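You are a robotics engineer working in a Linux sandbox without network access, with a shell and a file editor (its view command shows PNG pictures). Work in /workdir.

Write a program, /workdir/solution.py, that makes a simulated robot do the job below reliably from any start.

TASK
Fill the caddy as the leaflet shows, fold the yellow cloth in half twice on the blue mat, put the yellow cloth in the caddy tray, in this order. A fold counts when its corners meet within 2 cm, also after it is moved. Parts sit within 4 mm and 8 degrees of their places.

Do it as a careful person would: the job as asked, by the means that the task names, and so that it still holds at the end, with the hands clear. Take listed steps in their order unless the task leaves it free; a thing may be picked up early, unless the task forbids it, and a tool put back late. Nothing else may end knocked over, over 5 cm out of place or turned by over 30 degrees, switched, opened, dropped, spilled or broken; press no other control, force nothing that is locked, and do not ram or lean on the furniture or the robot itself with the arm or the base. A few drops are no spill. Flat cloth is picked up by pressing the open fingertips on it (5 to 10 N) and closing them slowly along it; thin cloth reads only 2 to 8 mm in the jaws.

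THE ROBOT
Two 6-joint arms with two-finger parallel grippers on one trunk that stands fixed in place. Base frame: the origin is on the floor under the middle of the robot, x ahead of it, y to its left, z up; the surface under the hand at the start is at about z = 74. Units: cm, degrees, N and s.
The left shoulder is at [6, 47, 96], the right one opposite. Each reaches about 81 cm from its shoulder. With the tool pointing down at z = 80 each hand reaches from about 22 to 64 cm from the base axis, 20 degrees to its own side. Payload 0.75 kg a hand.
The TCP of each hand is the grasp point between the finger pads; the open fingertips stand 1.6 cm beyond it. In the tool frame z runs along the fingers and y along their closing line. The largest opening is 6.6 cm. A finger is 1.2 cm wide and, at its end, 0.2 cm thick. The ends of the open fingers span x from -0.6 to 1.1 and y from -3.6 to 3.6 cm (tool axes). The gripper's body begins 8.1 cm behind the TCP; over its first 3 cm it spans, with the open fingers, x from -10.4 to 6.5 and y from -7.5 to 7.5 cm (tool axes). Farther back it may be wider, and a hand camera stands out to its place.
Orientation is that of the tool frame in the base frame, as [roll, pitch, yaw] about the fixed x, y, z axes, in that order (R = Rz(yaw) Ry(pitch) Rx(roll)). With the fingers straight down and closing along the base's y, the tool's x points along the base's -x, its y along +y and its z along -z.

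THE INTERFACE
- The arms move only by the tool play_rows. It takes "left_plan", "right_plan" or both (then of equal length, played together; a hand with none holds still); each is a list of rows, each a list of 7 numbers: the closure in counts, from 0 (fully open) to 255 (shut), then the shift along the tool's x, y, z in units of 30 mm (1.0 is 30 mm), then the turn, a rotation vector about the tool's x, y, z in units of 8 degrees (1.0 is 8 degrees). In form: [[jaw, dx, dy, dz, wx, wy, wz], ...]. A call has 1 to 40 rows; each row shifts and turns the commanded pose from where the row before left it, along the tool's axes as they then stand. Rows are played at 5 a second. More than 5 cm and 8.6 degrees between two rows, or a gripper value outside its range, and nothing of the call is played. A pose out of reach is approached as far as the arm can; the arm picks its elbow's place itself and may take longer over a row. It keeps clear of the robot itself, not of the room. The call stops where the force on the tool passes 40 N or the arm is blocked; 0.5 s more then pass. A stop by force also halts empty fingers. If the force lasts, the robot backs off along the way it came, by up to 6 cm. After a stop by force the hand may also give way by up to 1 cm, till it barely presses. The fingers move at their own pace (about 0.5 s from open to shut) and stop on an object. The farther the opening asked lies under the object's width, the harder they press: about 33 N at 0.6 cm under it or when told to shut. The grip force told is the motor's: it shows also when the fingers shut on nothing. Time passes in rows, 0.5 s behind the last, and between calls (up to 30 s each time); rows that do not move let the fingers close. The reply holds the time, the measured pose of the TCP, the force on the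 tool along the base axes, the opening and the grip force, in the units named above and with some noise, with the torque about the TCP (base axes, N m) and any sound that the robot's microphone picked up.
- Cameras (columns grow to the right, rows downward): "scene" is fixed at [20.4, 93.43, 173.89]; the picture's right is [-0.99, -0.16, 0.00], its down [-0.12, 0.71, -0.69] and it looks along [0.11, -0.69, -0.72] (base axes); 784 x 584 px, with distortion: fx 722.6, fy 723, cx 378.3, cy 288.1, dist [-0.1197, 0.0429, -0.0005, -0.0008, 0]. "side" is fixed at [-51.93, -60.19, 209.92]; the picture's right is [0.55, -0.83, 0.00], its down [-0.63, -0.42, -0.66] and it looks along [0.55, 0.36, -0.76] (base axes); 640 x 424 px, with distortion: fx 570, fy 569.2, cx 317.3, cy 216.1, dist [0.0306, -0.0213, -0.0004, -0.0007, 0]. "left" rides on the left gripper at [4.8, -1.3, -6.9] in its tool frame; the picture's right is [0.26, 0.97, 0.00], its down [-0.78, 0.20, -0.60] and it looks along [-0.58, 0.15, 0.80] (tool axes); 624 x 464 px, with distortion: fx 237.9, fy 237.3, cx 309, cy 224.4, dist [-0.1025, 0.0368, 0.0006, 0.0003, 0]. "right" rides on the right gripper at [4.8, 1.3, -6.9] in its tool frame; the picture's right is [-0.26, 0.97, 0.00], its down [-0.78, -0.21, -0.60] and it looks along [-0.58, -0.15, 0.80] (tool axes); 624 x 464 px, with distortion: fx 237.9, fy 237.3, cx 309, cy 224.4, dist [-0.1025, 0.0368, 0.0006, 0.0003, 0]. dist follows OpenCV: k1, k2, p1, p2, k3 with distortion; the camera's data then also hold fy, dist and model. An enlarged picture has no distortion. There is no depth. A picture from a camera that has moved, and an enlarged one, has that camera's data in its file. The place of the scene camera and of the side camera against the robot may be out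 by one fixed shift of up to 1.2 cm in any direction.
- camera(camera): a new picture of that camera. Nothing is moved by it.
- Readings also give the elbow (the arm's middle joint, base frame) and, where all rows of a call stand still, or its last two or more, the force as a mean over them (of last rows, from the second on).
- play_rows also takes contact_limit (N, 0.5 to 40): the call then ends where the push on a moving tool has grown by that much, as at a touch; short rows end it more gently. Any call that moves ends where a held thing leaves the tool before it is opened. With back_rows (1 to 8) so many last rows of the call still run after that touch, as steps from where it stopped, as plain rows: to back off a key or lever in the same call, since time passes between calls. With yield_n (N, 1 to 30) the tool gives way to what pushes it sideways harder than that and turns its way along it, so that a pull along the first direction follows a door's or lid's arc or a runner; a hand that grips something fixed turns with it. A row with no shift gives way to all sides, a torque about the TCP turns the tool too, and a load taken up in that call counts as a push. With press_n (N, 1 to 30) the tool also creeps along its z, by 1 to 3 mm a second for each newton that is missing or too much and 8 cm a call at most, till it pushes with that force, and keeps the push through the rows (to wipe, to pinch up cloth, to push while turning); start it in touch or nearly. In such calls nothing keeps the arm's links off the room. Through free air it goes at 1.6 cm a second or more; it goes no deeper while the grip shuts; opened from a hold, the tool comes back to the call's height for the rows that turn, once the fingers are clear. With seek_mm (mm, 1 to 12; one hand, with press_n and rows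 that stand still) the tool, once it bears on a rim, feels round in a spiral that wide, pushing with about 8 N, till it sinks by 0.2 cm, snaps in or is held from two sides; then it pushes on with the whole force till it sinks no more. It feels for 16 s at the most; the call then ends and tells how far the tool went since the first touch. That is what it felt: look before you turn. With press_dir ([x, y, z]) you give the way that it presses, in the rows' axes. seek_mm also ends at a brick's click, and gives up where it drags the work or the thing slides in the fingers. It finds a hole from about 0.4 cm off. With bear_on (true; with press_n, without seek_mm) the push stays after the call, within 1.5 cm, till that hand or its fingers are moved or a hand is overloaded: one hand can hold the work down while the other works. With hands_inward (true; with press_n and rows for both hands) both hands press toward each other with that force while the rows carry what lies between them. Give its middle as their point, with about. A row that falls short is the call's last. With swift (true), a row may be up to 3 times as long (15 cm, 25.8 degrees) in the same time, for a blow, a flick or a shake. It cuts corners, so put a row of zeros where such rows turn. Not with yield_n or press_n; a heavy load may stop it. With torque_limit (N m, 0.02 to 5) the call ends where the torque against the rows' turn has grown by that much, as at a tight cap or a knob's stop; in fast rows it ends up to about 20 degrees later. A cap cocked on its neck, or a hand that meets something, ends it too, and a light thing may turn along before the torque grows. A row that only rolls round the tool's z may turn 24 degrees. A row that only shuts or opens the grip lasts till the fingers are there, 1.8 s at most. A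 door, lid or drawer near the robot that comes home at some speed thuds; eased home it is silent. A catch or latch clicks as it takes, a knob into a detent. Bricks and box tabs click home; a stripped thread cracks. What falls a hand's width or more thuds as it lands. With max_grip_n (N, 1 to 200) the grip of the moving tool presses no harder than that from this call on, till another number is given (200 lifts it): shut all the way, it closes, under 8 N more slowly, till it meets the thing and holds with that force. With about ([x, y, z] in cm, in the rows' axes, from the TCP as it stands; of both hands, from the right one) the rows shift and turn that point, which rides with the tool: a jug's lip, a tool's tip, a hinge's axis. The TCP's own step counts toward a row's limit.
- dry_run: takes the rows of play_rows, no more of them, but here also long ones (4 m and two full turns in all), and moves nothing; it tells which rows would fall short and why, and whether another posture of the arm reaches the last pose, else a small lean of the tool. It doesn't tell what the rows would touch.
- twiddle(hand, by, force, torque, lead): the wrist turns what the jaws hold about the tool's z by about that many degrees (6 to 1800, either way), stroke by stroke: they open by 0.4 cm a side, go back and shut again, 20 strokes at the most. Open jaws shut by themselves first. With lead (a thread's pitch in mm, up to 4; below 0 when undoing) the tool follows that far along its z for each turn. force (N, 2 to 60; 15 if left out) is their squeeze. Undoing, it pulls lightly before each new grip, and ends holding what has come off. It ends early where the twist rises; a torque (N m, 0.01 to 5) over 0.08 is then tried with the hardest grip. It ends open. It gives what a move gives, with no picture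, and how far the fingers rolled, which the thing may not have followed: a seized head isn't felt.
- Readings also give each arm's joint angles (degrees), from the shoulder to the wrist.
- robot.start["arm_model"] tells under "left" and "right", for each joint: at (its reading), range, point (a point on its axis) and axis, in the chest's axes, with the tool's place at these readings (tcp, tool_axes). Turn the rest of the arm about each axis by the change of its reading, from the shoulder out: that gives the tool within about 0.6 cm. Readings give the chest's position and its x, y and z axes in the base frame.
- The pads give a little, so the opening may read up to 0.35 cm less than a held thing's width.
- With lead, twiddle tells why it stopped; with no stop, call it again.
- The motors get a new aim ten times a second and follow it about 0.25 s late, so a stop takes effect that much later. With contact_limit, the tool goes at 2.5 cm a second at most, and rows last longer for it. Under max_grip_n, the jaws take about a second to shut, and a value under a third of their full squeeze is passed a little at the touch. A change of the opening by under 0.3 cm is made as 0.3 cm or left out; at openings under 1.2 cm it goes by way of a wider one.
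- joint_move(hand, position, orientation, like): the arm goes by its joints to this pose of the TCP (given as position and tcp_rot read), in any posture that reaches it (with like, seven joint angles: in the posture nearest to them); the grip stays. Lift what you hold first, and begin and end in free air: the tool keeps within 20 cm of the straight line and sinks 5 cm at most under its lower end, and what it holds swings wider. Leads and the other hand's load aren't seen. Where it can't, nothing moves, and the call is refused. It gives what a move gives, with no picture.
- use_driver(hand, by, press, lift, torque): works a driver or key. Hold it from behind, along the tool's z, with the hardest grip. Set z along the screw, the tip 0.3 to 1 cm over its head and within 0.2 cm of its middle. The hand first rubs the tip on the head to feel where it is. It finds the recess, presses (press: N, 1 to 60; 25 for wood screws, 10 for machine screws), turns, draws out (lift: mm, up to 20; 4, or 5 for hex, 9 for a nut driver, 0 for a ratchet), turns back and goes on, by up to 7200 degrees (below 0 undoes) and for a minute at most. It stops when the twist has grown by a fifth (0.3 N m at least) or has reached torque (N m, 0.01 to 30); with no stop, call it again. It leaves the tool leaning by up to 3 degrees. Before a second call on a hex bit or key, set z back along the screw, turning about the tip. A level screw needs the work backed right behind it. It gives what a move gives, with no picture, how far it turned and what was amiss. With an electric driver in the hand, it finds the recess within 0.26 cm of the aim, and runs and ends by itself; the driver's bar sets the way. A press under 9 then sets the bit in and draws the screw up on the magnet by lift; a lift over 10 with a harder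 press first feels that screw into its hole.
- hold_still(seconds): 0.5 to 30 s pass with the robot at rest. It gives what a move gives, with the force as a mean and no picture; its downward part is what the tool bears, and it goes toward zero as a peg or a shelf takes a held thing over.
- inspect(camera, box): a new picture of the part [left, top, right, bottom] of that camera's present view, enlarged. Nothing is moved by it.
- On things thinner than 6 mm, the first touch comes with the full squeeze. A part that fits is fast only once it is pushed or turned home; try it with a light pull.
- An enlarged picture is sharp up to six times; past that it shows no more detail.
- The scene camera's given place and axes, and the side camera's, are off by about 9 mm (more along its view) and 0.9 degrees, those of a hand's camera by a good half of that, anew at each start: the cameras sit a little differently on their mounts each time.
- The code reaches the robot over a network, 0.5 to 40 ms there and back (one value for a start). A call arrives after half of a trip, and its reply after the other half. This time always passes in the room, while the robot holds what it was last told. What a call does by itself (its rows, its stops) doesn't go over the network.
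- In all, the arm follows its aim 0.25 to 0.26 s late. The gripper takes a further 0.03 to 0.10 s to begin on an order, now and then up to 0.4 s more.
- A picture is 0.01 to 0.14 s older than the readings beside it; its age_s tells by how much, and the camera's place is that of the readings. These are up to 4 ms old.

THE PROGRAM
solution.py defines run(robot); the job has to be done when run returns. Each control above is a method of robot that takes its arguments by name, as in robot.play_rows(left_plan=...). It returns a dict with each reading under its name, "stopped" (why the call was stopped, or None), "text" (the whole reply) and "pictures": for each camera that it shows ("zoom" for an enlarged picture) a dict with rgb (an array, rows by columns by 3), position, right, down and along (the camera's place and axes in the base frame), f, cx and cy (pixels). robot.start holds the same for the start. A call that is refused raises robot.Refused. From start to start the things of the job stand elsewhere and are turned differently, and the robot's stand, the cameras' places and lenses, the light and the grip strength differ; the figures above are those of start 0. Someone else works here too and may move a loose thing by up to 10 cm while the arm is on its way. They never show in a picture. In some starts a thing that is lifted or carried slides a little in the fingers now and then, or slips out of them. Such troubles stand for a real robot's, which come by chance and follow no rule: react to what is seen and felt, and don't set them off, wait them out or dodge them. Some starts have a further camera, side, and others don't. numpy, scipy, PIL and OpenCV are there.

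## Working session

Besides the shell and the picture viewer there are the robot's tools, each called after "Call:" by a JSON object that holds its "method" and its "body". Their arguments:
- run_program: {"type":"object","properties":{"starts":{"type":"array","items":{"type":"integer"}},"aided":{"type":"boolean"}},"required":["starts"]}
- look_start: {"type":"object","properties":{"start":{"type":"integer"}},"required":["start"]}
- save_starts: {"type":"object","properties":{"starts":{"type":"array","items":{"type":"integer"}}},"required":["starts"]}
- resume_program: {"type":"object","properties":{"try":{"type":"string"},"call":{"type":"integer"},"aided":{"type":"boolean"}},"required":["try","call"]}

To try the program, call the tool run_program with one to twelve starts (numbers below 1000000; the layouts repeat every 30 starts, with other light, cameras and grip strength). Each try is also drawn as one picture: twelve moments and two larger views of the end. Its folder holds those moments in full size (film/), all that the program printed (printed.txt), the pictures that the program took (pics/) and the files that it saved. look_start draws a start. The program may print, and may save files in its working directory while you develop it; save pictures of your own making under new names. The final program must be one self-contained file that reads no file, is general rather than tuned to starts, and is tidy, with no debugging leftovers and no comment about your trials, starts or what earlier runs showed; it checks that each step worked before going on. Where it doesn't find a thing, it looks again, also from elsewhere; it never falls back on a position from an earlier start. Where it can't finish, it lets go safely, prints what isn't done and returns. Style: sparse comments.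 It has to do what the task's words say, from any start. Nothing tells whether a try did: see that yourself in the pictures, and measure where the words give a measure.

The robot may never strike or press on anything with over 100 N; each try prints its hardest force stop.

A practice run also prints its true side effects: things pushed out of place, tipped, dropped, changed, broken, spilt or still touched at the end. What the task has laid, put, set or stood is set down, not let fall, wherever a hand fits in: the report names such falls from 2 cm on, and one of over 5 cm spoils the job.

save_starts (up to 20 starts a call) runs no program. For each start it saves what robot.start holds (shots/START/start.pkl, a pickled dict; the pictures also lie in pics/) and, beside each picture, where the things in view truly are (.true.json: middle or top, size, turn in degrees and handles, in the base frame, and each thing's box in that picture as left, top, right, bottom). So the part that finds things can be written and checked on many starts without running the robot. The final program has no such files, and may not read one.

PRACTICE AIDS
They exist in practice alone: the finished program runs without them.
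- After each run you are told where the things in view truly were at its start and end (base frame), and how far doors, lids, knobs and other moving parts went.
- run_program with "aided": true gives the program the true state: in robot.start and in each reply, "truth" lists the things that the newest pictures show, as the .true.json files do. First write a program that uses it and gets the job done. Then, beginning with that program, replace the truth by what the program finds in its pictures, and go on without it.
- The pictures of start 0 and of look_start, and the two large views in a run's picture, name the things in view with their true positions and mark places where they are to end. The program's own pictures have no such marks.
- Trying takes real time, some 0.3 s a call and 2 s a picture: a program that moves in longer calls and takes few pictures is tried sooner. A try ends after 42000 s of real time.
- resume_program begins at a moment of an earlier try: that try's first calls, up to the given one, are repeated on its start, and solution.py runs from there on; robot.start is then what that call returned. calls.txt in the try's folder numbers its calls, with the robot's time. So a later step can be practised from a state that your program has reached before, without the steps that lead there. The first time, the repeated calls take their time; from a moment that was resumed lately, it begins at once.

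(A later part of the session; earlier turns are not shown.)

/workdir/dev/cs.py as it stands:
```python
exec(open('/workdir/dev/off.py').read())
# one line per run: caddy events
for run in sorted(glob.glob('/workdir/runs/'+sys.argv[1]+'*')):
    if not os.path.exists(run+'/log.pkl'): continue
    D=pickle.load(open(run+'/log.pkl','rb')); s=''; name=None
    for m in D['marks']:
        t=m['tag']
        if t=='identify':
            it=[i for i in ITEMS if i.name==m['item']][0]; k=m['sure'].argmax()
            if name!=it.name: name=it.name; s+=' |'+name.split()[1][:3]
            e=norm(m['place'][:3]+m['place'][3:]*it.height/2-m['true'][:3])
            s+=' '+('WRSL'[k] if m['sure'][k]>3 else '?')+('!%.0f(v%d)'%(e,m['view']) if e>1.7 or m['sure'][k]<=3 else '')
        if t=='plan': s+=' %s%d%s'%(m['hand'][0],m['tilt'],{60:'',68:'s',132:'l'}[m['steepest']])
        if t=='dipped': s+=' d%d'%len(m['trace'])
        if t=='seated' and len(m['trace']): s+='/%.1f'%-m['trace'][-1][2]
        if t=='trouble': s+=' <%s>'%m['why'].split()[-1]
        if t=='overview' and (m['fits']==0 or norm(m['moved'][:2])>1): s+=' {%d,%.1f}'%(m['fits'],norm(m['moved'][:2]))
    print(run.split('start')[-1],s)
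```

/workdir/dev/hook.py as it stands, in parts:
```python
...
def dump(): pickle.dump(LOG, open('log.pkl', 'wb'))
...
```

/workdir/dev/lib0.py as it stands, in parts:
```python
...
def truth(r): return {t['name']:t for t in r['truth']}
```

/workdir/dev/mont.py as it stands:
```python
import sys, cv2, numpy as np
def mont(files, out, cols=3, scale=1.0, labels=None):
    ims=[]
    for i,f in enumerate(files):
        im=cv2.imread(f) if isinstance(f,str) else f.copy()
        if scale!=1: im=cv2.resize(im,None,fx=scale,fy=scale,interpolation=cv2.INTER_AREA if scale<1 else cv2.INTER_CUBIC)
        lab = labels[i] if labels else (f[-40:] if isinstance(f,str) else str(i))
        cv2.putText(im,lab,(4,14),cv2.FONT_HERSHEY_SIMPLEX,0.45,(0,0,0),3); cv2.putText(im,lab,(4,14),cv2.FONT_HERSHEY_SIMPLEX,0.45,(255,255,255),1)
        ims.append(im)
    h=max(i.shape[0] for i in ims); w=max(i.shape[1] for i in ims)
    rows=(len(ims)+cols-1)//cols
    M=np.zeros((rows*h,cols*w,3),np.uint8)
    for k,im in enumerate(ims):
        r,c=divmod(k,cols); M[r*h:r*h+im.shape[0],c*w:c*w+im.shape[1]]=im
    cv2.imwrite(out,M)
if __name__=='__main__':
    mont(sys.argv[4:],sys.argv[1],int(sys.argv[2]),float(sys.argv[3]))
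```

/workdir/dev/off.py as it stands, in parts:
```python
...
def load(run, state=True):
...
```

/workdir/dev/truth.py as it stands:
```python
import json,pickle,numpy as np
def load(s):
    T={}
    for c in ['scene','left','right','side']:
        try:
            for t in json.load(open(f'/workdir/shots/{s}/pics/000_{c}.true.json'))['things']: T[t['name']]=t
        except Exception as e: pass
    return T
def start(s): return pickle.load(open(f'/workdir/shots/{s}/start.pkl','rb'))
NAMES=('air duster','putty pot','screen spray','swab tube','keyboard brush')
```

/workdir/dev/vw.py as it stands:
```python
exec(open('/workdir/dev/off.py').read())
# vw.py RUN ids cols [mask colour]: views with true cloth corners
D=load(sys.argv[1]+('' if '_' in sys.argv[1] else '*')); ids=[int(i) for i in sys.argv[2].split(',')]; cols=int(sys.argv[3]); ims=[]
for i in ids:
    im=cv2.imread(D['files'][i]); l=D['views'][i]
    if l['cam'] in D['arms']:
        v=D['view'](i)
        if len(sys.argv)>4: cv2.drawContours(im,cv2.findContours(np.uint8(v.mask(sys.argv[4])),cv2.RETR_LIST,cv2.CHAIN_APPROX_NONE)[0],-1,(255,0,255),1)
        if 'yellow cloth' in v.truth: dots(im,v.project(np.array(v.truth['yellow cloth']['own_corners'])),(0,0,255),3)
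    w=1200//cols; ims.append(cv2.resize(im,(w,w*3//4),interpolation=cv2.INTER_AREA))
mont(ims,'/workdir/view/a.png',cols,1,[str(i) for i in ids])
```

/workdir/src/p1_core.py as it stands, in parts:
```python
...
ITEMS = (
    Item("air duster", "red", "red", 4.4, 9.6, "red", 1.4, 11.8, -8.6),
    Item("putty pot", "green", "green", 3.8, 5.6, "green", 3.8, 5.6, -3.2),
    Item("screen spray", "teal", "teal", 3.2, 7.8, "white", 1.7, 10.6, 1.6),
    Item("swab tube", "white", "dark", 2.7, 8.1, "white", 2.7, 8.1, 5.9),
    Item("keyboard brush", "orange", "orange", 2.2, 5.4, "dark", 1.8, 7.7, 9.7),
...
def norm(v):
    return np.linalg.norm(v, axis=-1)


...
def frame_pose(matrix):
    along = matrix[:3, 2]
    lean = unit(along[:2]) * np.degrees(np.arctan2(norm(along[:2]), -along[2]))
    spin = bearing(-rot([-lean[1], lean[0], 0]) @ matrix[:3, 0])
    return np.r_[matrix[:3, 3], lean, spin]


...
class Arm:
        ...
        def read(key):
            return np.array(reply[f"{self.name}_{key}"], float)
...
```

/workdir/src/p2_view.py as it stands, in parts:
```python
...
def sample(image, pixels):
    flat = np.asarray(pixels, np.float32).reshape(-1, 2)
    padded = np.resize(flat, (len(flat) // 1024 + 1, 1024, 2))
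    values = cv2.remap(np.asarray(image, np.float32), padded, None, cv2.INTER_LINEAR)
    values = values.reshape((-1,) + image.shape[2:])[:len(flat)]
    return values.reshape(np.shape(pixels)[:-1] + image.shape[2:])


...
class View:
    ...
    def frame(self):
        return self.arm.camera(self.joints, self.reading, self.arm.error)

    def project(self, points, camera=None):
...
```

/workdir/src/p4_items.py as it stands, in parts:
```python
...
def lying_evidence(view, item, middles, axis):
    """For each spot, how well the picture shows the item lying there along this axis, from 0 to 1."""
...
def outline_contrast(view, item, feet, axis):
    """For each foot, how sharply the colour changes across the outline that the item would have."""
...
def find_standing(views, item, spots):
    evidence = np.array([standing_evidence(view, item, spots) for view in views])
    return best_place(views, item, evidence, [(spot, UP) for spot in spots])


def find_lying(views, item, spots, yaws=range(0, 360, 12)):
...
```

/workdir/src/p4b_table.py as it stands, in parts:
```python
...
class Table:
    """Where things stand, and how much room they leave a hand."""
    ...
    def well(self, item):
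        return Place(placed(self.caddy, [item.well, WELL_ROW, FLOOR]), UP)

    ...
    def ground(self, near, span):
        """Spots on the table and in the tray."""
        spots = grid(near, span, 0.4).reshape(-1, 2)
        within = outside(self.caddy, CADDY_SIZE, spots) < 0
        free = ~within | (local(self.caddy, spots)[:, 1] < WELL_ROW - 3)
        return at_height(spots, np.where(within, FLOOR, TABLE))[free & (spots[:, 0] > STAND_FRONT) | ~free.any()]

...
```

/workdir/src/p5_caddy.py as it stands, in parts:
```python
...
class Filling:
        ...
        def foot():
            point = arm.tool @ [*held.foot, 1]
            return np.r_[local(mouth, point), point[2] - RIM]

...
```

Call:
{"method": "run_program", "body": {"starts": [34,42,38,58,35,39], "aided": true}}

```text
start 34: the program ran to its end; ended at 373 s after 248 calls; force stops 0; side effects: none; picture: runs/054_start34/film.png
truly, at the start (base frame, cm): air duster middle [30.9, 6.4, 79.9], turned -169.0 degrees; putty pot middle [33.5, -8.3, 76.8], turned -43.0 degrees; screen spray middle [32.1, -14.6, 79.3], turned -85.0 degrees; swab tube middle [24.3, 12.5, 78.0], turned -15.0 degrees; keyboard brush middle [29.7, -1.9, 77.8], turned 179.0 degrees; yellow cloth middle [47.7, 37.2, 76.3], its own corners [[36.9, 38.8, 75.5], [40.6, 37.3, 74.3], [51.1, 27.3, 74.3], [47.4, 45.8, 75.0]], 25% lying open; blue mat top [40.6, 37.5, 74.2], turned -82.0 degrees; caddy tray top [47.7, 3.1, 74.4], turned -82.0 degrees; caddy middle [50.7, 3.6, 75.5], turned -82.0 degrees
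truly, at the end (base frame, cm): air duster middle [58.8, 13.1, 80.3], turned -144.0 degrees; putty pot middle [59.6, 7.7, 77.2], turned 131.0 degrees; screen spray middle [60.4, 3.0, 79.7], turned -105.0 degrees; swab tube middle [61.0, -1.4, 78.4], turned -70.0 degrees; keyboard brush middle [61.6, -5.2, 78.2], turned 163.0 degrees; yellow cloth middle [47.7, 37.2, 76.3], its own corners [[36.9, 38.8, 75.5], [40.6, 37.3, 74.3], [51.1, 27.3, 74.3], [47.4, 45.8, 75.0]], 25% lying open; blue mat top [40.6, 37.5, 74.2], turned -82.0 degrees; caddy tray top [46.9, 2.5, 74.4], turned -81.0 degrees; caddy middle [49.8, 2.9, 75.5], turned -81.0 degrees; leaflet middle [79.0, 13.8, 87.3], turned -75.0 degrees; fan carton middle [30.3, 69.8, 75.2], turned -75.0 degrees; paste carton middle [42.1, 72.0, 75.1], turned 2.0 degrees; white spares box right front ear middle [24.5, 77.7, 74.1], turned to -0.0 degrees (shut 90.0, open 0.0); white spares box right side middle [34.1, 79.1, 74.1], turned to 0.0 degrees (shut 90.0, open 0.0)
truly, parts that move: white spares box right front ear turns from 90 (shut) to 0 (open) degrees: -0 at the start, -0 to -0 on the way, -0 at the end; white spares box right side turns from 90 (shut) to 0 (open) degrees: 0 at the start, 0 to 0 on the way, 0 at the end; white spares box right lid wing turns from 90 (shut) to 0 (open) degrees: 0 at the start, 0 to 0 on the way, 0 at the end; white spares box right back ear turns from 90 (shut) to 0 (open) degrees: 0 at the start, 0 to 0 on the way, 0 at the end; white spares box inner wall turns from 90 (shut) to 0 (open) degrees: 0 at the start, 0 to 0 on the way, 0 at the end; white spares box wall top turns from 90 (shut) to 0 (open) degrees: -0 at the start, -0 to -0 on the way, -0 at the end; white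 spares box front wall turns from 90 (shut) to 0 (open) degrees: -0 at the start, -0 to -0 on the way, -0 at the end
t 373.1 370

start 42: the program ran to its end; ended at 231 s after 194 calls; force stops 0; side effects: none; picture: runs/054_start42/film.png
truly, at the start (base frame, cm): air duster middle [40.7, -8.3, 79.9], turned -96.0 degrees; putty pot middle [39.6, -19.7, 76.8], turned -145.0 degrees; screen spray middle [46.5, -19.8, 79.3], turned -94.0 degrees; swab tube middle [37.3, -2.0, 78.0], turned -70.0 degrees; keyboard brush middle [49.3, -29.1, 77.8], turned 115.0 degrees; yellow cloth middle [55.2, 19.9, 76.4], its own corners [[45.2, 19.6, 75.2], [50.9, 16.2, 74.3], [63.8, 16.0, 74.4], [54.2, 28.5, 74.3]], 22% lying open; blue mat top [48.9, 23.2, 74.2], turned -77.0 degrees; caddy tray top [58.9, -10.4, 74.4], turned -77.0 degrees; caddy middle [61.8, -9.7, 75.5], turned -77.0 degrees
truly, at the end (base frame, cm): air duster middle [55.6, -5.8, 76.6], turned -47.0 degrees; putty pot middle [39.6, -19.7, 76.8], turned -145.0 degrees; screen spray middle [45.8, -20.0, 79.3], turned -96.0 degrees; swab tube middle [37.3, -2.0, 78.0], turned -70.0 degrees; keyboard brush middle [49.3, -29.1, 77.8], turned 115.0 degrees; yellow cloth middle [55.2, 19.9, 76.4], its own corners [[45.2, 19.6, 75.2], [50.9, 16.2, 74.3], [63.8, 16.0, 74.4], [54.2, 28.5, 74.3]], 22% lying open; blue mat top [48.9, 23.2, 74.2], turned -77.0 degrees; caddy tray top [56.3, -12.0, 74.4], turned -77.0 degrees; fan carton middle [35.9, 54.5, 75.2], turned -70.0 degrees; white spares box right front ear middle [29.4, 61.9, 74.1], turned to -0.0 degrees (shut 90.0, open 0.0); white spares box right side middle [38.9, 64.2, 74.1], turned to 0.0 degrees (shut 90.0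, open 0.0); paste carton middle [47.5, 57.8, 75.1], turned 7.0 degrees; caddy middle [59.2, -11.4, 75.5], turned -77.0 degrees; white spares box inner wall middle [22.0, 72.8, 74.1], turned to 0.0 degrees (shut 90.0, open 0.0); white spares box wall top middle [24.3, 73.4, 74.1], turned to -0.0 degrees (shut 90.0, open 0.0); white spares box front wall middle [26.8, 74.0, 74.1], turned to -0.0 degrees (shut 90.0, open 0.0)
truly, parts that move: white spares box right front ear turns from 90 (shut) to 0 (open) degrees: -0 at the start, -0 to -0 on the way, -0 at the end; white spares box right side turns from 90 (shut) to 0 (open) degrees: 0 at the start, 0 to 0 on the way, 0 at the end; white spares box right back ear turns from 90 (shut) to 0 (open) degrees: 0 at the start, 0 to 0 on the way, 0 at the end; white spares box right lid wing turns from 90 (shut) to 0 (open) degrees: 0 at the start, 0 to 0 on the way, 0 at the end; white spares box wall top turns from 90 (shut) to 0 (open) degrees: -0 at the start, -0 to -0 on the way, -0 at the end; white spares box inner wall turns from 90 (shut) to 0 (open) degrees: 0 at the start, 0 to 0 on the way, 0 at the end; white spares box front wall turns from 90 (shut) to 0 (open) degrees: -0 at the start, -0 to -0 on the way, -0 at the end; white spares box back wall turns from 90 (shut) to 0 (open) degrees: -0 at the start, -0 to -0 on the way, -0 at the end
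Traceback (most recent call last):
  File "solution.py", line 1821, in run
    Filling(table).fill()
    ~~~~~~~~~~~~~~~~~~~^^
  File "solution.py", line 1113, in fill
    raise Trouble(f"the {item.name} is not in its well")
<run_path>.Trouble: the air duster is not in its well

t 231.3 202

start 38: the program ran to its end; ended at 442 s after 289 calls; force stops 2, the hardest at 47 N; side effects: none; picture: runs/054_start38/film.png
truly, at the start (base frame, cm): air duster middle [28.9, 11.2, 79.9], turned -105.0 degrees; putty pot middle [24.7, -6.8, 76.8], turned -75.0 degrees; screen spray middle [31.2, -12.2, 79.3], turned -167.0 degrees; swab tube middle [28.7, 5.0, 78.0], turned -26.0 degrees; keyboard brush middle [26.8, 0.4, 77.8], turned -142.0 degrees; yellow cloth middle [45.0, 35.7, 76.0], its own corners [[33.6, 37.0, 74.7], [38.2, 33.6, 74.3], [49.9, 26.6, 74.3], [51.3, 46.8, 77.8]], 29% lying open; blue mat top [46.5, 36.4, 74.2], turned -100.0 degrees; caddy tray top [42.3, 1.6, 74.4], turned -100.0 degrees; caddy middle [45.3, 1.0, 75.5], turned -100.0 degrees; leaflet middle [79.3, 19.6, 87.3], turned -90.0 degrees
truly, at the end (base frame, cm): air duster middle [55.8, 5.6, 80.3], turned -106.0 degrees; putty pot middle [54.6, 0.2, 77.2], turned -148.0 degrees; screen spray middle [53.6, -4.5, 79.7], turned 127.0 degrees; swab tube middle [52.7, -8.7, 78.4], turned -24.0 degrees; keyboard brush middle [51.8, -12.4, 78.2], turned 84.0 degrees; yellow cloth middle [45.0, 35.7, 76.0], its own corners [[33.6, 37.0, 74.7], [38.2, 33.6, 74.3], [49.9, 26.6, 74.3], [51.3, 46.8, 77.8]], 29% lying open; blue mat top [46.5, 36.4, 74.2], turned -100.0 degrees; caddy tray top [40.8, 0.0, 74.4], turned -103.0 degrees; caddy middle [43.8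, -0.6, 75.5], turned -103.0 degrees; fan carton middle [47.0, 70.3, 75.2], turned -93.0 degrees
truly, parts that move: white spares box right front ear turns from 90 (shut) to 0 (open) degrees: -0 at the start, -0 to -0 on the way, -0 at the end; white spares box right side turns from 90 (shut) to 0 (open) degrees: 0 at the start, 0 to 0 on the way, 0 at the end; white spares box right lid wing turns from 90 (shut) to 0 (open) degrees: 0 at the start, 0 to 0 on the way, 0 at the end; white spares box right back ear turns from 90 (shut) to 0 (open) degrees: 0 at the start, 0 to 0 on the way, 0 at the end; white spares box inner wall turns from 90 (shut) to 0 (open) degrees: 0 at the start, 0 to 0 on the way, 0 at the end; white spares box wall top turns from 90 (shut) to 0 (open) degrees: -0 at the start, -0 to -0 on the way, -0 at the end; white spares box front wall turns from 90 (shut) to 0 (open) degrees: -0 at the start, -0 to -0 on the way, -0 at the end
t 441.8 429

start 58: the program ran to its end; ended at 508 s after 339 calls; force stops 0; side effects: none; picture: runs/054_start58/film.png
truly, at the start (base frame, cm): air duster middle [40.6, 4.6, 79.9], turned 163.0 degrees; putty pot middle [31.5, -14.0, 76.8], turned 180.0 degrees; screen spray middle [37.8, -17.7, 79.3], turned 122.0 degrees; swab tube middle [35.3, 0.0, 78.0], turned -108.0 degrees; keyboard brush middle [40.1, -6.1, 77.8], turned -96.0 degrees; yellow cloth middle [61.2, 35.5, 76.1], its own corners [[50.3, 36.9, 75.3], [54.7, 33.0, 74.3], [67.8, 27.2, 74.3], [67.8, 46.5, 77.9]], 28% lying open; blue mat top [59.4, 29.0, 74.2], turned -101.0 degrees; caddy tray top [54.7, -5.7, 74.4], turned -101.0 degrees; caddy middle [57.6, -6.3, 75.5], turned -101.0 degrees
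truly, at the end (base frame, cm): air duster middle [65.1, -4.3, 80.3], turned 9.0 degrees; putty pot middle [63.9, -9.5, 77.2], turned 174.0 degrees; screen spray middle [62.7, -14.1, 79.7], turned 110.0 degrees; swab tube middle [61.7, -18.4, 78.4], turned -118.0 degrees; keyboard brush middle [60.9, -22.1, 78.2], turned -108.0 degrees; yellow cloth middle [61.2, 35.5, 76.1], its own corners [[50.3, 36.9, 75.3], [54.7, 33.0, 74.3], [67.8, 27.2, 74.3], [67.8, 46.5, 77.9]], 28% lying open; blue mat top [59.4, 29.0, 74.2], turned -101.0 degrees; caddy tray top [50.1, -9.4, 74.4], turned -104.0 degrees; caddy middle [53.0, -10.2, 75.5], turned -104.0 degrees
truly, parts that move: white spares box right front ear turns from 90 (shut) to 0 (open) degrees: -0 at the start, -0 to -0 on the way, -0 at the end; white spares box right side turns from 90 (shut) to 0 (open) degrees: 0 at the start, 0 to 0 on the way, 0 at the end; white spares box right back ear turns from 90 (shut) to 0 (open) degrees: 0 at the start, 0 to 0 on the way, 0 at the end; white spares box right lid wing turns from 90 (shut) to 0 (open) degrees: 0 at the start, 0 to 0 on the way, 0 at the end; white spares box inner wall turns from 90 (shut) to 0 (open) degrees: 0 at the start, 0 to 0 on the way, 0 at the end; white spares box wall top turns from 90 (shut) to 0 (open) degrees: -0 at the start, -0 to -0 on the way, -0 at the end; white spares box front wall turns from 90 (shut) to 0 (open) degrees: -0 at the start, -0 to -0 on the way, -0 at the end
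t 508.2 495

start 35: the program ran to its end; ended at 563 s after 382 calls; force stops 0; side effects: none; picture: runs/054_start35/film.png
truly, at the start (base frame, cm): air duster middle [41.9, -18.7, 79.9], turned 151.0 degrees; putty pot middle [44.8, -30.2, 76.8], turned 88.0 degrees; screen spray middle [46.7, -36.0, 79.3], turned 101.0 degrees; swab tube middle [39.9, -11.6, 78.0], turned -14.0 degrees; keyboard brush middle [43.5, -24.9, 77.8], turned 76.0 degrees; yellow cloth middle [49.1, 21.8, 76.3], its own corners [[38.6, 19.5, 74.9], [43.8, 17.8, 74.3], [56.6, 14.9, 74.3], [49.4, 35.7, 74.6]], 27% lying open; blue mat top [48.7, 17.0, 74.2], turned -78.0 degrees; caddy tray top [57.8, -16.9, 74.4], turned -78.0 degrees; caddy middle [60.7, -16.3, 75.5], turned -78.0 degrees
truly, at the end (base frame, cm): air duster middle [67.4, -6.7, 80.3], turned 162.0 degrees; putty pot middle [68.4, -12.0, 77.2], turned -179.0 degrees; screen spray middle [69.4, -16.7, 79.7], turned 143.0 degrees; swab tube middle [54.8, -22.0, 75.7], turned -151.0 degrees; keyboard brush middle [43.5, -24.9, 77.8], turned 76.0 degrees; yellow cloth middle [49.1, 21.8, 76.3], its own corners [[38.6, 19.5, 74.9], [43.8, 17.8, 74.3], [56.6, 14.9, 74.3], [49.4, 35.7, 74.6]], 27% lying open; blue mat top [48.7, 17.0, 74.2], turned -78.0 degrees; caddy tray top [56.0, -17.9, 74.4], turned -78.0 degrees; caddy middle [59.0, -17.3, 75.5], turned -78.0 degrees; fan carton middle [36.5, 48.7, 75.2], turned -71.0 degrees; white spares box right front ear middle [30.2, 56.3, 74.1], turned to -0.0 degrees (shut 90.0, open 0.0); white spares box right side middle [39.8, 58.2, 74.1], turned to 0.0 degrees (shut 90.0, open 0.0); paste carton middle [48.2, 51.6, 75.1], turned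 6.0 degrees; white spares box wall top middle [25.5, 67.8, 74.1], turned to -0.0 degrees (shut 90.0, open 0.0); white spares box inner wall middle [23.1, 67.3, 74.1], turned to 0.0 degrees (shut 90.0, open 0.0); white spares box front wall middle [27.9, 68.3, 74.1], turned to -0.0 degrees (shut 90.0, open 0.0)
truly, parts that move: white spares box right side turns from 90 (shut) to 0 (open) degrees: 0 at the start, 0 to 0 on the way, 0 at the end; white spares box right front ear turns from 90 (shut) to 0 (open) degrees: -0 at the start, -0 to -0 on the way, -0 at the end; white spares box right back ear turns from 90 (shut) to 0 (open) degrees: 0 at the start, 0 to 0 on the way, 0 at the end; white spares box right lid wing turns from 90 (shut) to 0 (open) degrees: 0 at the start, 0 to 0 on the way, 0 at the end; white spares box front wall turns from 90 (shut) to 0 (open) degrees: -0 at the start, -0 to -0 on the way, -0 at the end; white spares box inner wall turns from 90 (shut) to 0 (open) degrees: 0 at the start, 0 to 0 on the way, 0 at the end; white spares box back wall turns from 90 (shut) to 0 (open) degrees: -0 at the start, -0 to -0 on the way, -0 at the end; white spares box wall top turns from 90 (shut) to 0 (open) degrees: -0 at the start, -0 to -0 on the way, -0 at the end
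Traceback (most recent call last):
  File "solution.py", line 1821, in run
    Filling(table).fill()
    ~~~~~~~~~~~~~~~~~~~^^
  File "solution.py", line 1113, in fill
    raise Trouble(f"the {item.name} is not in its well")
<run_path>.Trouble: the swab tube is not in its well

t 563.2 520

start 39: the program ran to its end; ended at 257 s after 171 calls; force stops 0; side effects: kit spray is still touched; picture: runs/054_start39/film.png
truly, at the start (base frame, cm): air duster middle [24.9, -11.7, 79.9], turned -30.0 degrees; putty pot middle [37.7, -28.2, 76.8], turned -150.0 degrees; screen spray middle [25.3, -19.0, 79.3], turned 174.0 degrees; swab tube middle [27.1, -1.4, 78.0], turned 94.0 degrees; keyboard brush middle [20.4, -18.9, 77.8], turned 150.0 degrees; yellow cloth middle [53.4, 17.8, 76.1], its own corners [[43.5, 21.0, 75.0], [48.2, 17.5, 74.3], [55.8, 6.9, 74.3], [60.3, 29.4, 74.3]], 29% lying open; blue mat top [46.0, 22.9, 74.2], turned -98.0 degrees; caddy tray top [43.0, -12.0, 74.4], turned -98.0 degrees; caddy middle [46.0, -12.5, 75.5], turned -98.0 degrees
truly, at the end (base frame, cm): air duster middle [56.5, -6.5, 80.3], turned -93.0 degrees; putty pot middle [55.7, -11.8, 77.2], turned -156.0 degrees; screen spray middle [39.9, -16.2, 76.0], turned 100.0 degrees; swab tube middle [27.1, -1.4, 78.0], turned 94.0 degrees; keyboard brush middle [20.4, -18.9, 77.8], turned 150.0 degrees; yellow cloth middle [53.4, 17.8, 76.1], its own corners [[43.5, 21.0, 75.0], [48.2, 17.5, 74.3], [55.8, 6.9, 74.3], [60.3, 29.4, 74.3]], 29% lying open; blue mat top [46.0, 22.9, 74.2], turned -98.0 degrees; caddy tray top [42.0, -13.0, 74.4], turned -98.0 degrees; caddy middle [45.0, -13.4, 75.5], turned -98.0 degrees; fan carton middle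 [45.3, 56.8, 75.2], turned -91.0 degrees; white spares box right front ear middle [41.9, 66.1, 74.1], turned to -0.0 degrees (shut 90.0, open 0.0); paste carton middle [57.2, 55.6, 75.1], turned -14.0 degrees; white spares box right side middle [51.6, 64.7, 74.1], turned to 0.0 degrees (shut 90.0, open 0.0)
truly, parts that move: white spares box right front ear turns from 90 (shut) to 0 (open) degrees: -0 at the start, -0 to -0 on the way, -0 at the end; white spares box right side turns from 90 (shut) to 0 (open) degrees: 0 at the start, 0 to 0 on the way, 0 at the end; white spares box inner wall turns from 90 (shut) to 0 (open) degrees: 0 at the start, 0 to 0 on the way, 0 at the end; white spares box wall top turns from 90 (shut) to 0 (open) degrees: -0 at the start, -0 to -0 on the way, -0 at the end; white spares box front wall turns from 90 (shut) to 0 (open) degrees: -0 at the start, -0 to -0 on the way, -0 at the end; white spares box right back ear turns from 90 (shut) to 0 (open) degrees: 0 at the start, 0 to 0 on the way, 0 at the end; white spares box right lid wing turns from 90 (shut) to 0 (open) degrees: 0 at the start, 0 to 0 on the way, 0 at the end
:row + 40] for k, rows in plans.items()}, **options)
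  File "solution.py", line 1774, in f
    r = getattr(s.r, k)(**kw); NCALL[0] += 1; s.take(r)
           ~~~~~~~~~~~~^^
Refused: row 14 steps farther than a row can; nothing moved

t 256.7 248
```

```bash
cd /workdir && python3 dev/cs.py 054
```

```text
34  |dus S l12 d4/2.6 W |pot S l60 <drop> S l60 d2/2.3 W |spr S r52 d5/2.4 R!3(v48) r60 <stood> W |tub S r44 d8/1.5 W |bru S r44 d3/2.4 W
35  |dus S r60 <stood> S r60 <stood> S r60 d3/2.3 W |pot S r48 <drop> S r52 d2/2.5 W |spr S r52 <drop> L r84l L r60 d2/2.4 W |tub L r-60 d9 d9 d9 <well> S!4(v71) r60 <hand> S!4(v75) r60 <hand> S!4(v79) r60 <hand> S!4(v83) r60 <hand> S!4(v87) r60 <hand> S!4(v91) r60 <hand> S!4(v95) r60 <hand>
38  |dus S l16 <drop> S l16 d4/2.5 W |pot S r32 d5/2.3 W |spr L r-56 <drop> L l56 d2/2.4 W |tub S r8 d5/2.5 W |bru S r12 <drop> L l56s S r12 d5/2.4 W
39  |dus S r20 d4/2.5 W |pot S r8 <drop> S r12 d3/2.4 W |spr S r0 <drop> L r100l L r60
42  {3,3.2} |dus S r60 <drop> S!6(v28) r60 <hand> S!7(v32) r60 <hand> S!7(v36) r60 <hand> S!7(v40) r60 <hand> S!6(v44) r60 <hand> S!7(v48) r60 <hand> S!7(v52) r60 <hand>
58  {3,3.5} |dus S r56 <drop> S r56 d3/2.4 W |pot S r36 <hand> S r36 <drop> S r40 d7/2.3 {3,1.2} W |spr S r24 <drop> L r100l L r56 d1/2.5 W |tub S r16 d7/2.5 W |bru S r8 <drop> L l-56s S r12 d4/2.5 W
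```

```bash
cd /workdir && cat > dev/fell.py <<'E'
exec(open('/workdir/dev/off.py').read())
np.set_printoptions(precision=0)
for run in sorted(glob.glob('/workdir/runs/'+sys.argv[1]+'*')):
    D=pickle.load(open(run+'/log.pkl','rb')); last={}
    for i,l in enumerate(D['views']):
        cur=[m for m in D['marks'] if m['view']<i and m['tag']=='plan']
        for t in l['reply'].get('truth') or []:
            if t['name'] in TR.NAMES:
                if t['tilt']>30 and last.get(t['name'],(0,0,0))[1]<30 and (not cur or cur[-1]['item']!=t['name']): print(run[-8:],t['name'],last.get(t['name']),'->',i,t['centre'],[(m['tag'],m['view'],m['call']) for m in D['marks'] if last[t['name']][0]-1<=m['view']<=i])
                last[t['name']]=i,t['tilt'],t['centre']
E
python3 dev/fell.py 054; grep -B3 -A1 STOP runs/054_start38/log.txt | sed 's/np.float64//g; s/array//g' | cut -c1-170; grep -A1 STOP runs/054_start58/log.txt | cut -c1-170
```

```text
_start35 swab tube (40, 0, [39.9, -11.6, 78.0]) -> 41 [35.3, -13.6, 75.3] [('overview', 39, 106), ('identify', 39, 106), ('plan', 39, 106), ('carry', 40, 112), ('trouble', 40, 115)]
_start38 screen spray (36, 0, [31.2, -12.2, 79.3]) -> 37 [32.0, -17.4, 75.6] [('overview', 35, 106), ('identify', 35, 106), ('plan', 35, 106), ('carry', 36, 114), ('dipped', 37, 123), ('seated', 37, 128)]
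[106 165 160] MARK overview 6.56 6.60 {'fits': 3, 'moved': ([-0.02, -0.  , -0.04])}
[106 165 160] MARK identify 6.56 6.60 {'item': 'putty pot', 'sure': ([0.  , 0.  , 9.97, 7.76]), 'place': ([24.59, -6.97, 74.  ,  0.  ,  0.  ,  1.  ]), 'true': ([24.7, -6.
[106 165 161] MARK plan 6.56 6.60 {'item': 'putty pot', 'hand': 'right', 'tilt': 32, 'room': (-0.2248993420612867), 'steepest': 60}
[110 173 168] STOP play_rows stopped in row 2 (right hand): the force on the tool passed its limit at 40 N (the readings are from after the stop); the commanded pose is n
[114 178 172] MARK carry 6.56 3.64 {'lift': 4, 'detour': (0, 0)}
--
[158 242 234] MARK overview 6.56 6.60 {'fits': 3, 'moved': ([-0.02,  0.02,  0.03])}
[158 242 235] MARK identify 6.56 6.60 {'item': 'screen spray', 'sure': ([1.7 , 1.22, 1.81, 9.79]), 'place': ([43.92,  1.99, 76.  , -0.95,  0.31,  0.  ]), 'true': ([39. , 
[158 242 235] MARK plan 6.56 6.60 {'item': 'screen spray', 'hand': 'left', 'tilt': 56, 'room': (-0.39009233135166965), 'steepest': 60}
[165 259 246] STOP play_rows stopped in row 2 (left hand): the force on the tool passed its limit at 47 N (the readings are from after the stop); the commanded pose is no
[168 263 251] MARK carry 3.06 6.60 {'lift': 10, 'detour': (0, 0)}
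```

```bash
cd /workdir && cat > dev/t14.py <<'E'
exec(open('/workdir/dev/off.py').read())
rows=[]
for run in sorted(glob.glob('/workdir/runs/05[34]*')):
    D=load(run.split('/')[-1]); S=D['state']; T=Table.__new__(Table); T.left,T.right,T.mat,T.caddy,T.places=D['arms']['left'],D['arms']['right'],S['mat'],S['caddy'],{}
    for m in D['marks']:
        if m['tag']=='overview': T.caddy=T.caddy+m['moved']
        if m['tag']!='identify': continue
        it=[i for i in ITEMS if i.name==m['item']][0]; vs=[D['view'](i) for i in range(m['view']-2,m['view']+1)]
        kind='L' if m['true'][3]>30 else 'W' if norm(m['true'][:2]-T.well(it).foot[:2])<1.5 else 'S'
        spots=T.ground(m['true'][:2],22); r=[]
        for sure,p in (find_standing(vs,it,spots),find_lying(vs,it,spots)):
            mid=(p.foot+p.axis*it.height/2)[None]
            r+=[sure,*np.sort([lying_evidence(v,it,mid,p.axis)[0] for v in vs]),np.mean([outline_contrast(v,it,p.foot[None],p.axis)[0] for v in vs])/100]
        rows.append((kind,it.name.split()[1][:3],run[-2:],m['view'],np.array(r)))
pickle.dump(rows,open('/tmp/rows.pkl','wb'))
for k in 'LS':
    for n in ('dus','pot','spr','tub','bru'):
        R=[r for r in rows if r[0]==k and r[1]==n]; R.sort(key=lambda r:(r[4][5]-r[4][0])*(1 if k=='L' else -1))
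        for r in R[:2]: print(*r[:4],len(R),(r[4][:5]*100).astype(int),(r[4][5:]*100).astype(int))
E
python3 dev/t14.py; python3 dev/vw.py 054_start42 26,27,28 3 red
```

```text
L dus 42 28 9 [100   0  60  62  47] [100  79  79 100  58]
L dus 42 32 9 [100   0  25  25  39] [100  93  93 100  45]
L spr t1 70 10 [50  0  0 24 46] [100  46  70  80  61]
L spr 35 55 10 [50  0  0 40 39] [100  59  99 100  66]
L tub 35 79 9 [51  0  1  3 56] [ 4  0  0  0 23]
L tub 35 91 9 [49  0  3  3 58] [ 3  0  0  0 24]
L bru t1 101 9 [66  0  0  3 59] [94 41 93 97 70]
L bru 38 65 9 [49  0  2  3 40] [80 49 57 95 64]
S dus t1 28 12 [81 11 11 11 71] [50 12 12 12 34]
S dus 58 24 12 [100  85  99 100  68] [47  0  0 34 33]
S pot 58 40 12 [100  25  32  62  57] [99  9 36 62 41]
S pot 35 43 12 [100  25 100 100  70] [93  1 62 62 34]
S spr 35 51 5 [95 16 31 34 80] [17  0  2  6 32]
S spr t1 66 5 [93  6 26 36 77] [12  0  6  8 31]
S tub 58 66 4 [100   2   4   4  98] [18  0  0  0 24]
S tub t1 82 4 [ 87   0   2   3 103] [ 6  0  0  5 43]
S bru t1 97 6 [71 32 33 33 55] [31  7 14 26 40]
S bru 38 61 6 [74 28 29 43 53] [29  0 10 25 31]
```

View /workdir/view/a.png

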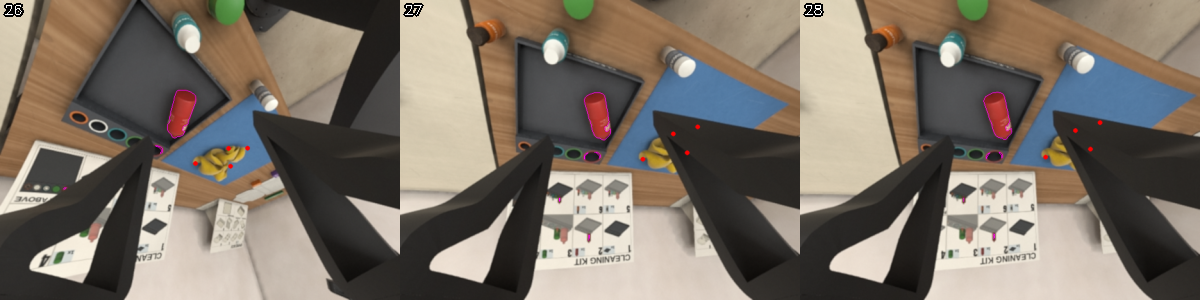

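```bash
cd /workdir && python3 - <<'E'
exec(open('/workdir/dev/off.py').read())
D=load('054_start42')
for i in (26,27,28): v=D['view'](i); print(v.call,v.file[-14:],v.frame[:3,3],frame_pose(v.tool))
D=load('054_start35'); v=D['view'](78); print(D['state']['bal'], sample(v.rgb,v.project(np.array(v.truth['swab tube']['centre'])+np.outer([-3.5,-3,3,3.5],[1,0,0]))))
E
python3 dev/vw.py 054_start35 77,78,79 3 white
```

```text
70 /087_right.png [ 45.71 -27.08 103.28] [ 48.   -20.66  98.33  -2.35  17.77  74.94]
72 /089_right.png [ 39.28 -20.26 104.86] [ 44.29 -16.43  99.29   5.38   9.33  46.11]
74 /091_right.png [ 38.86 -19.89 104.8 ] [ 44.04 -16.21  99.25   5.65   9.66  43.66]
(array([1.08, 1.04, 1.06], dtype=float32), array([1.01, 0.96, 0.96], dtype=float32)) [[61.59 60.19 60.06]
 [56.63 54.56 54.72]
 [61.06 59.3  58.66]
 [62.14 60.54 59.73]]
```

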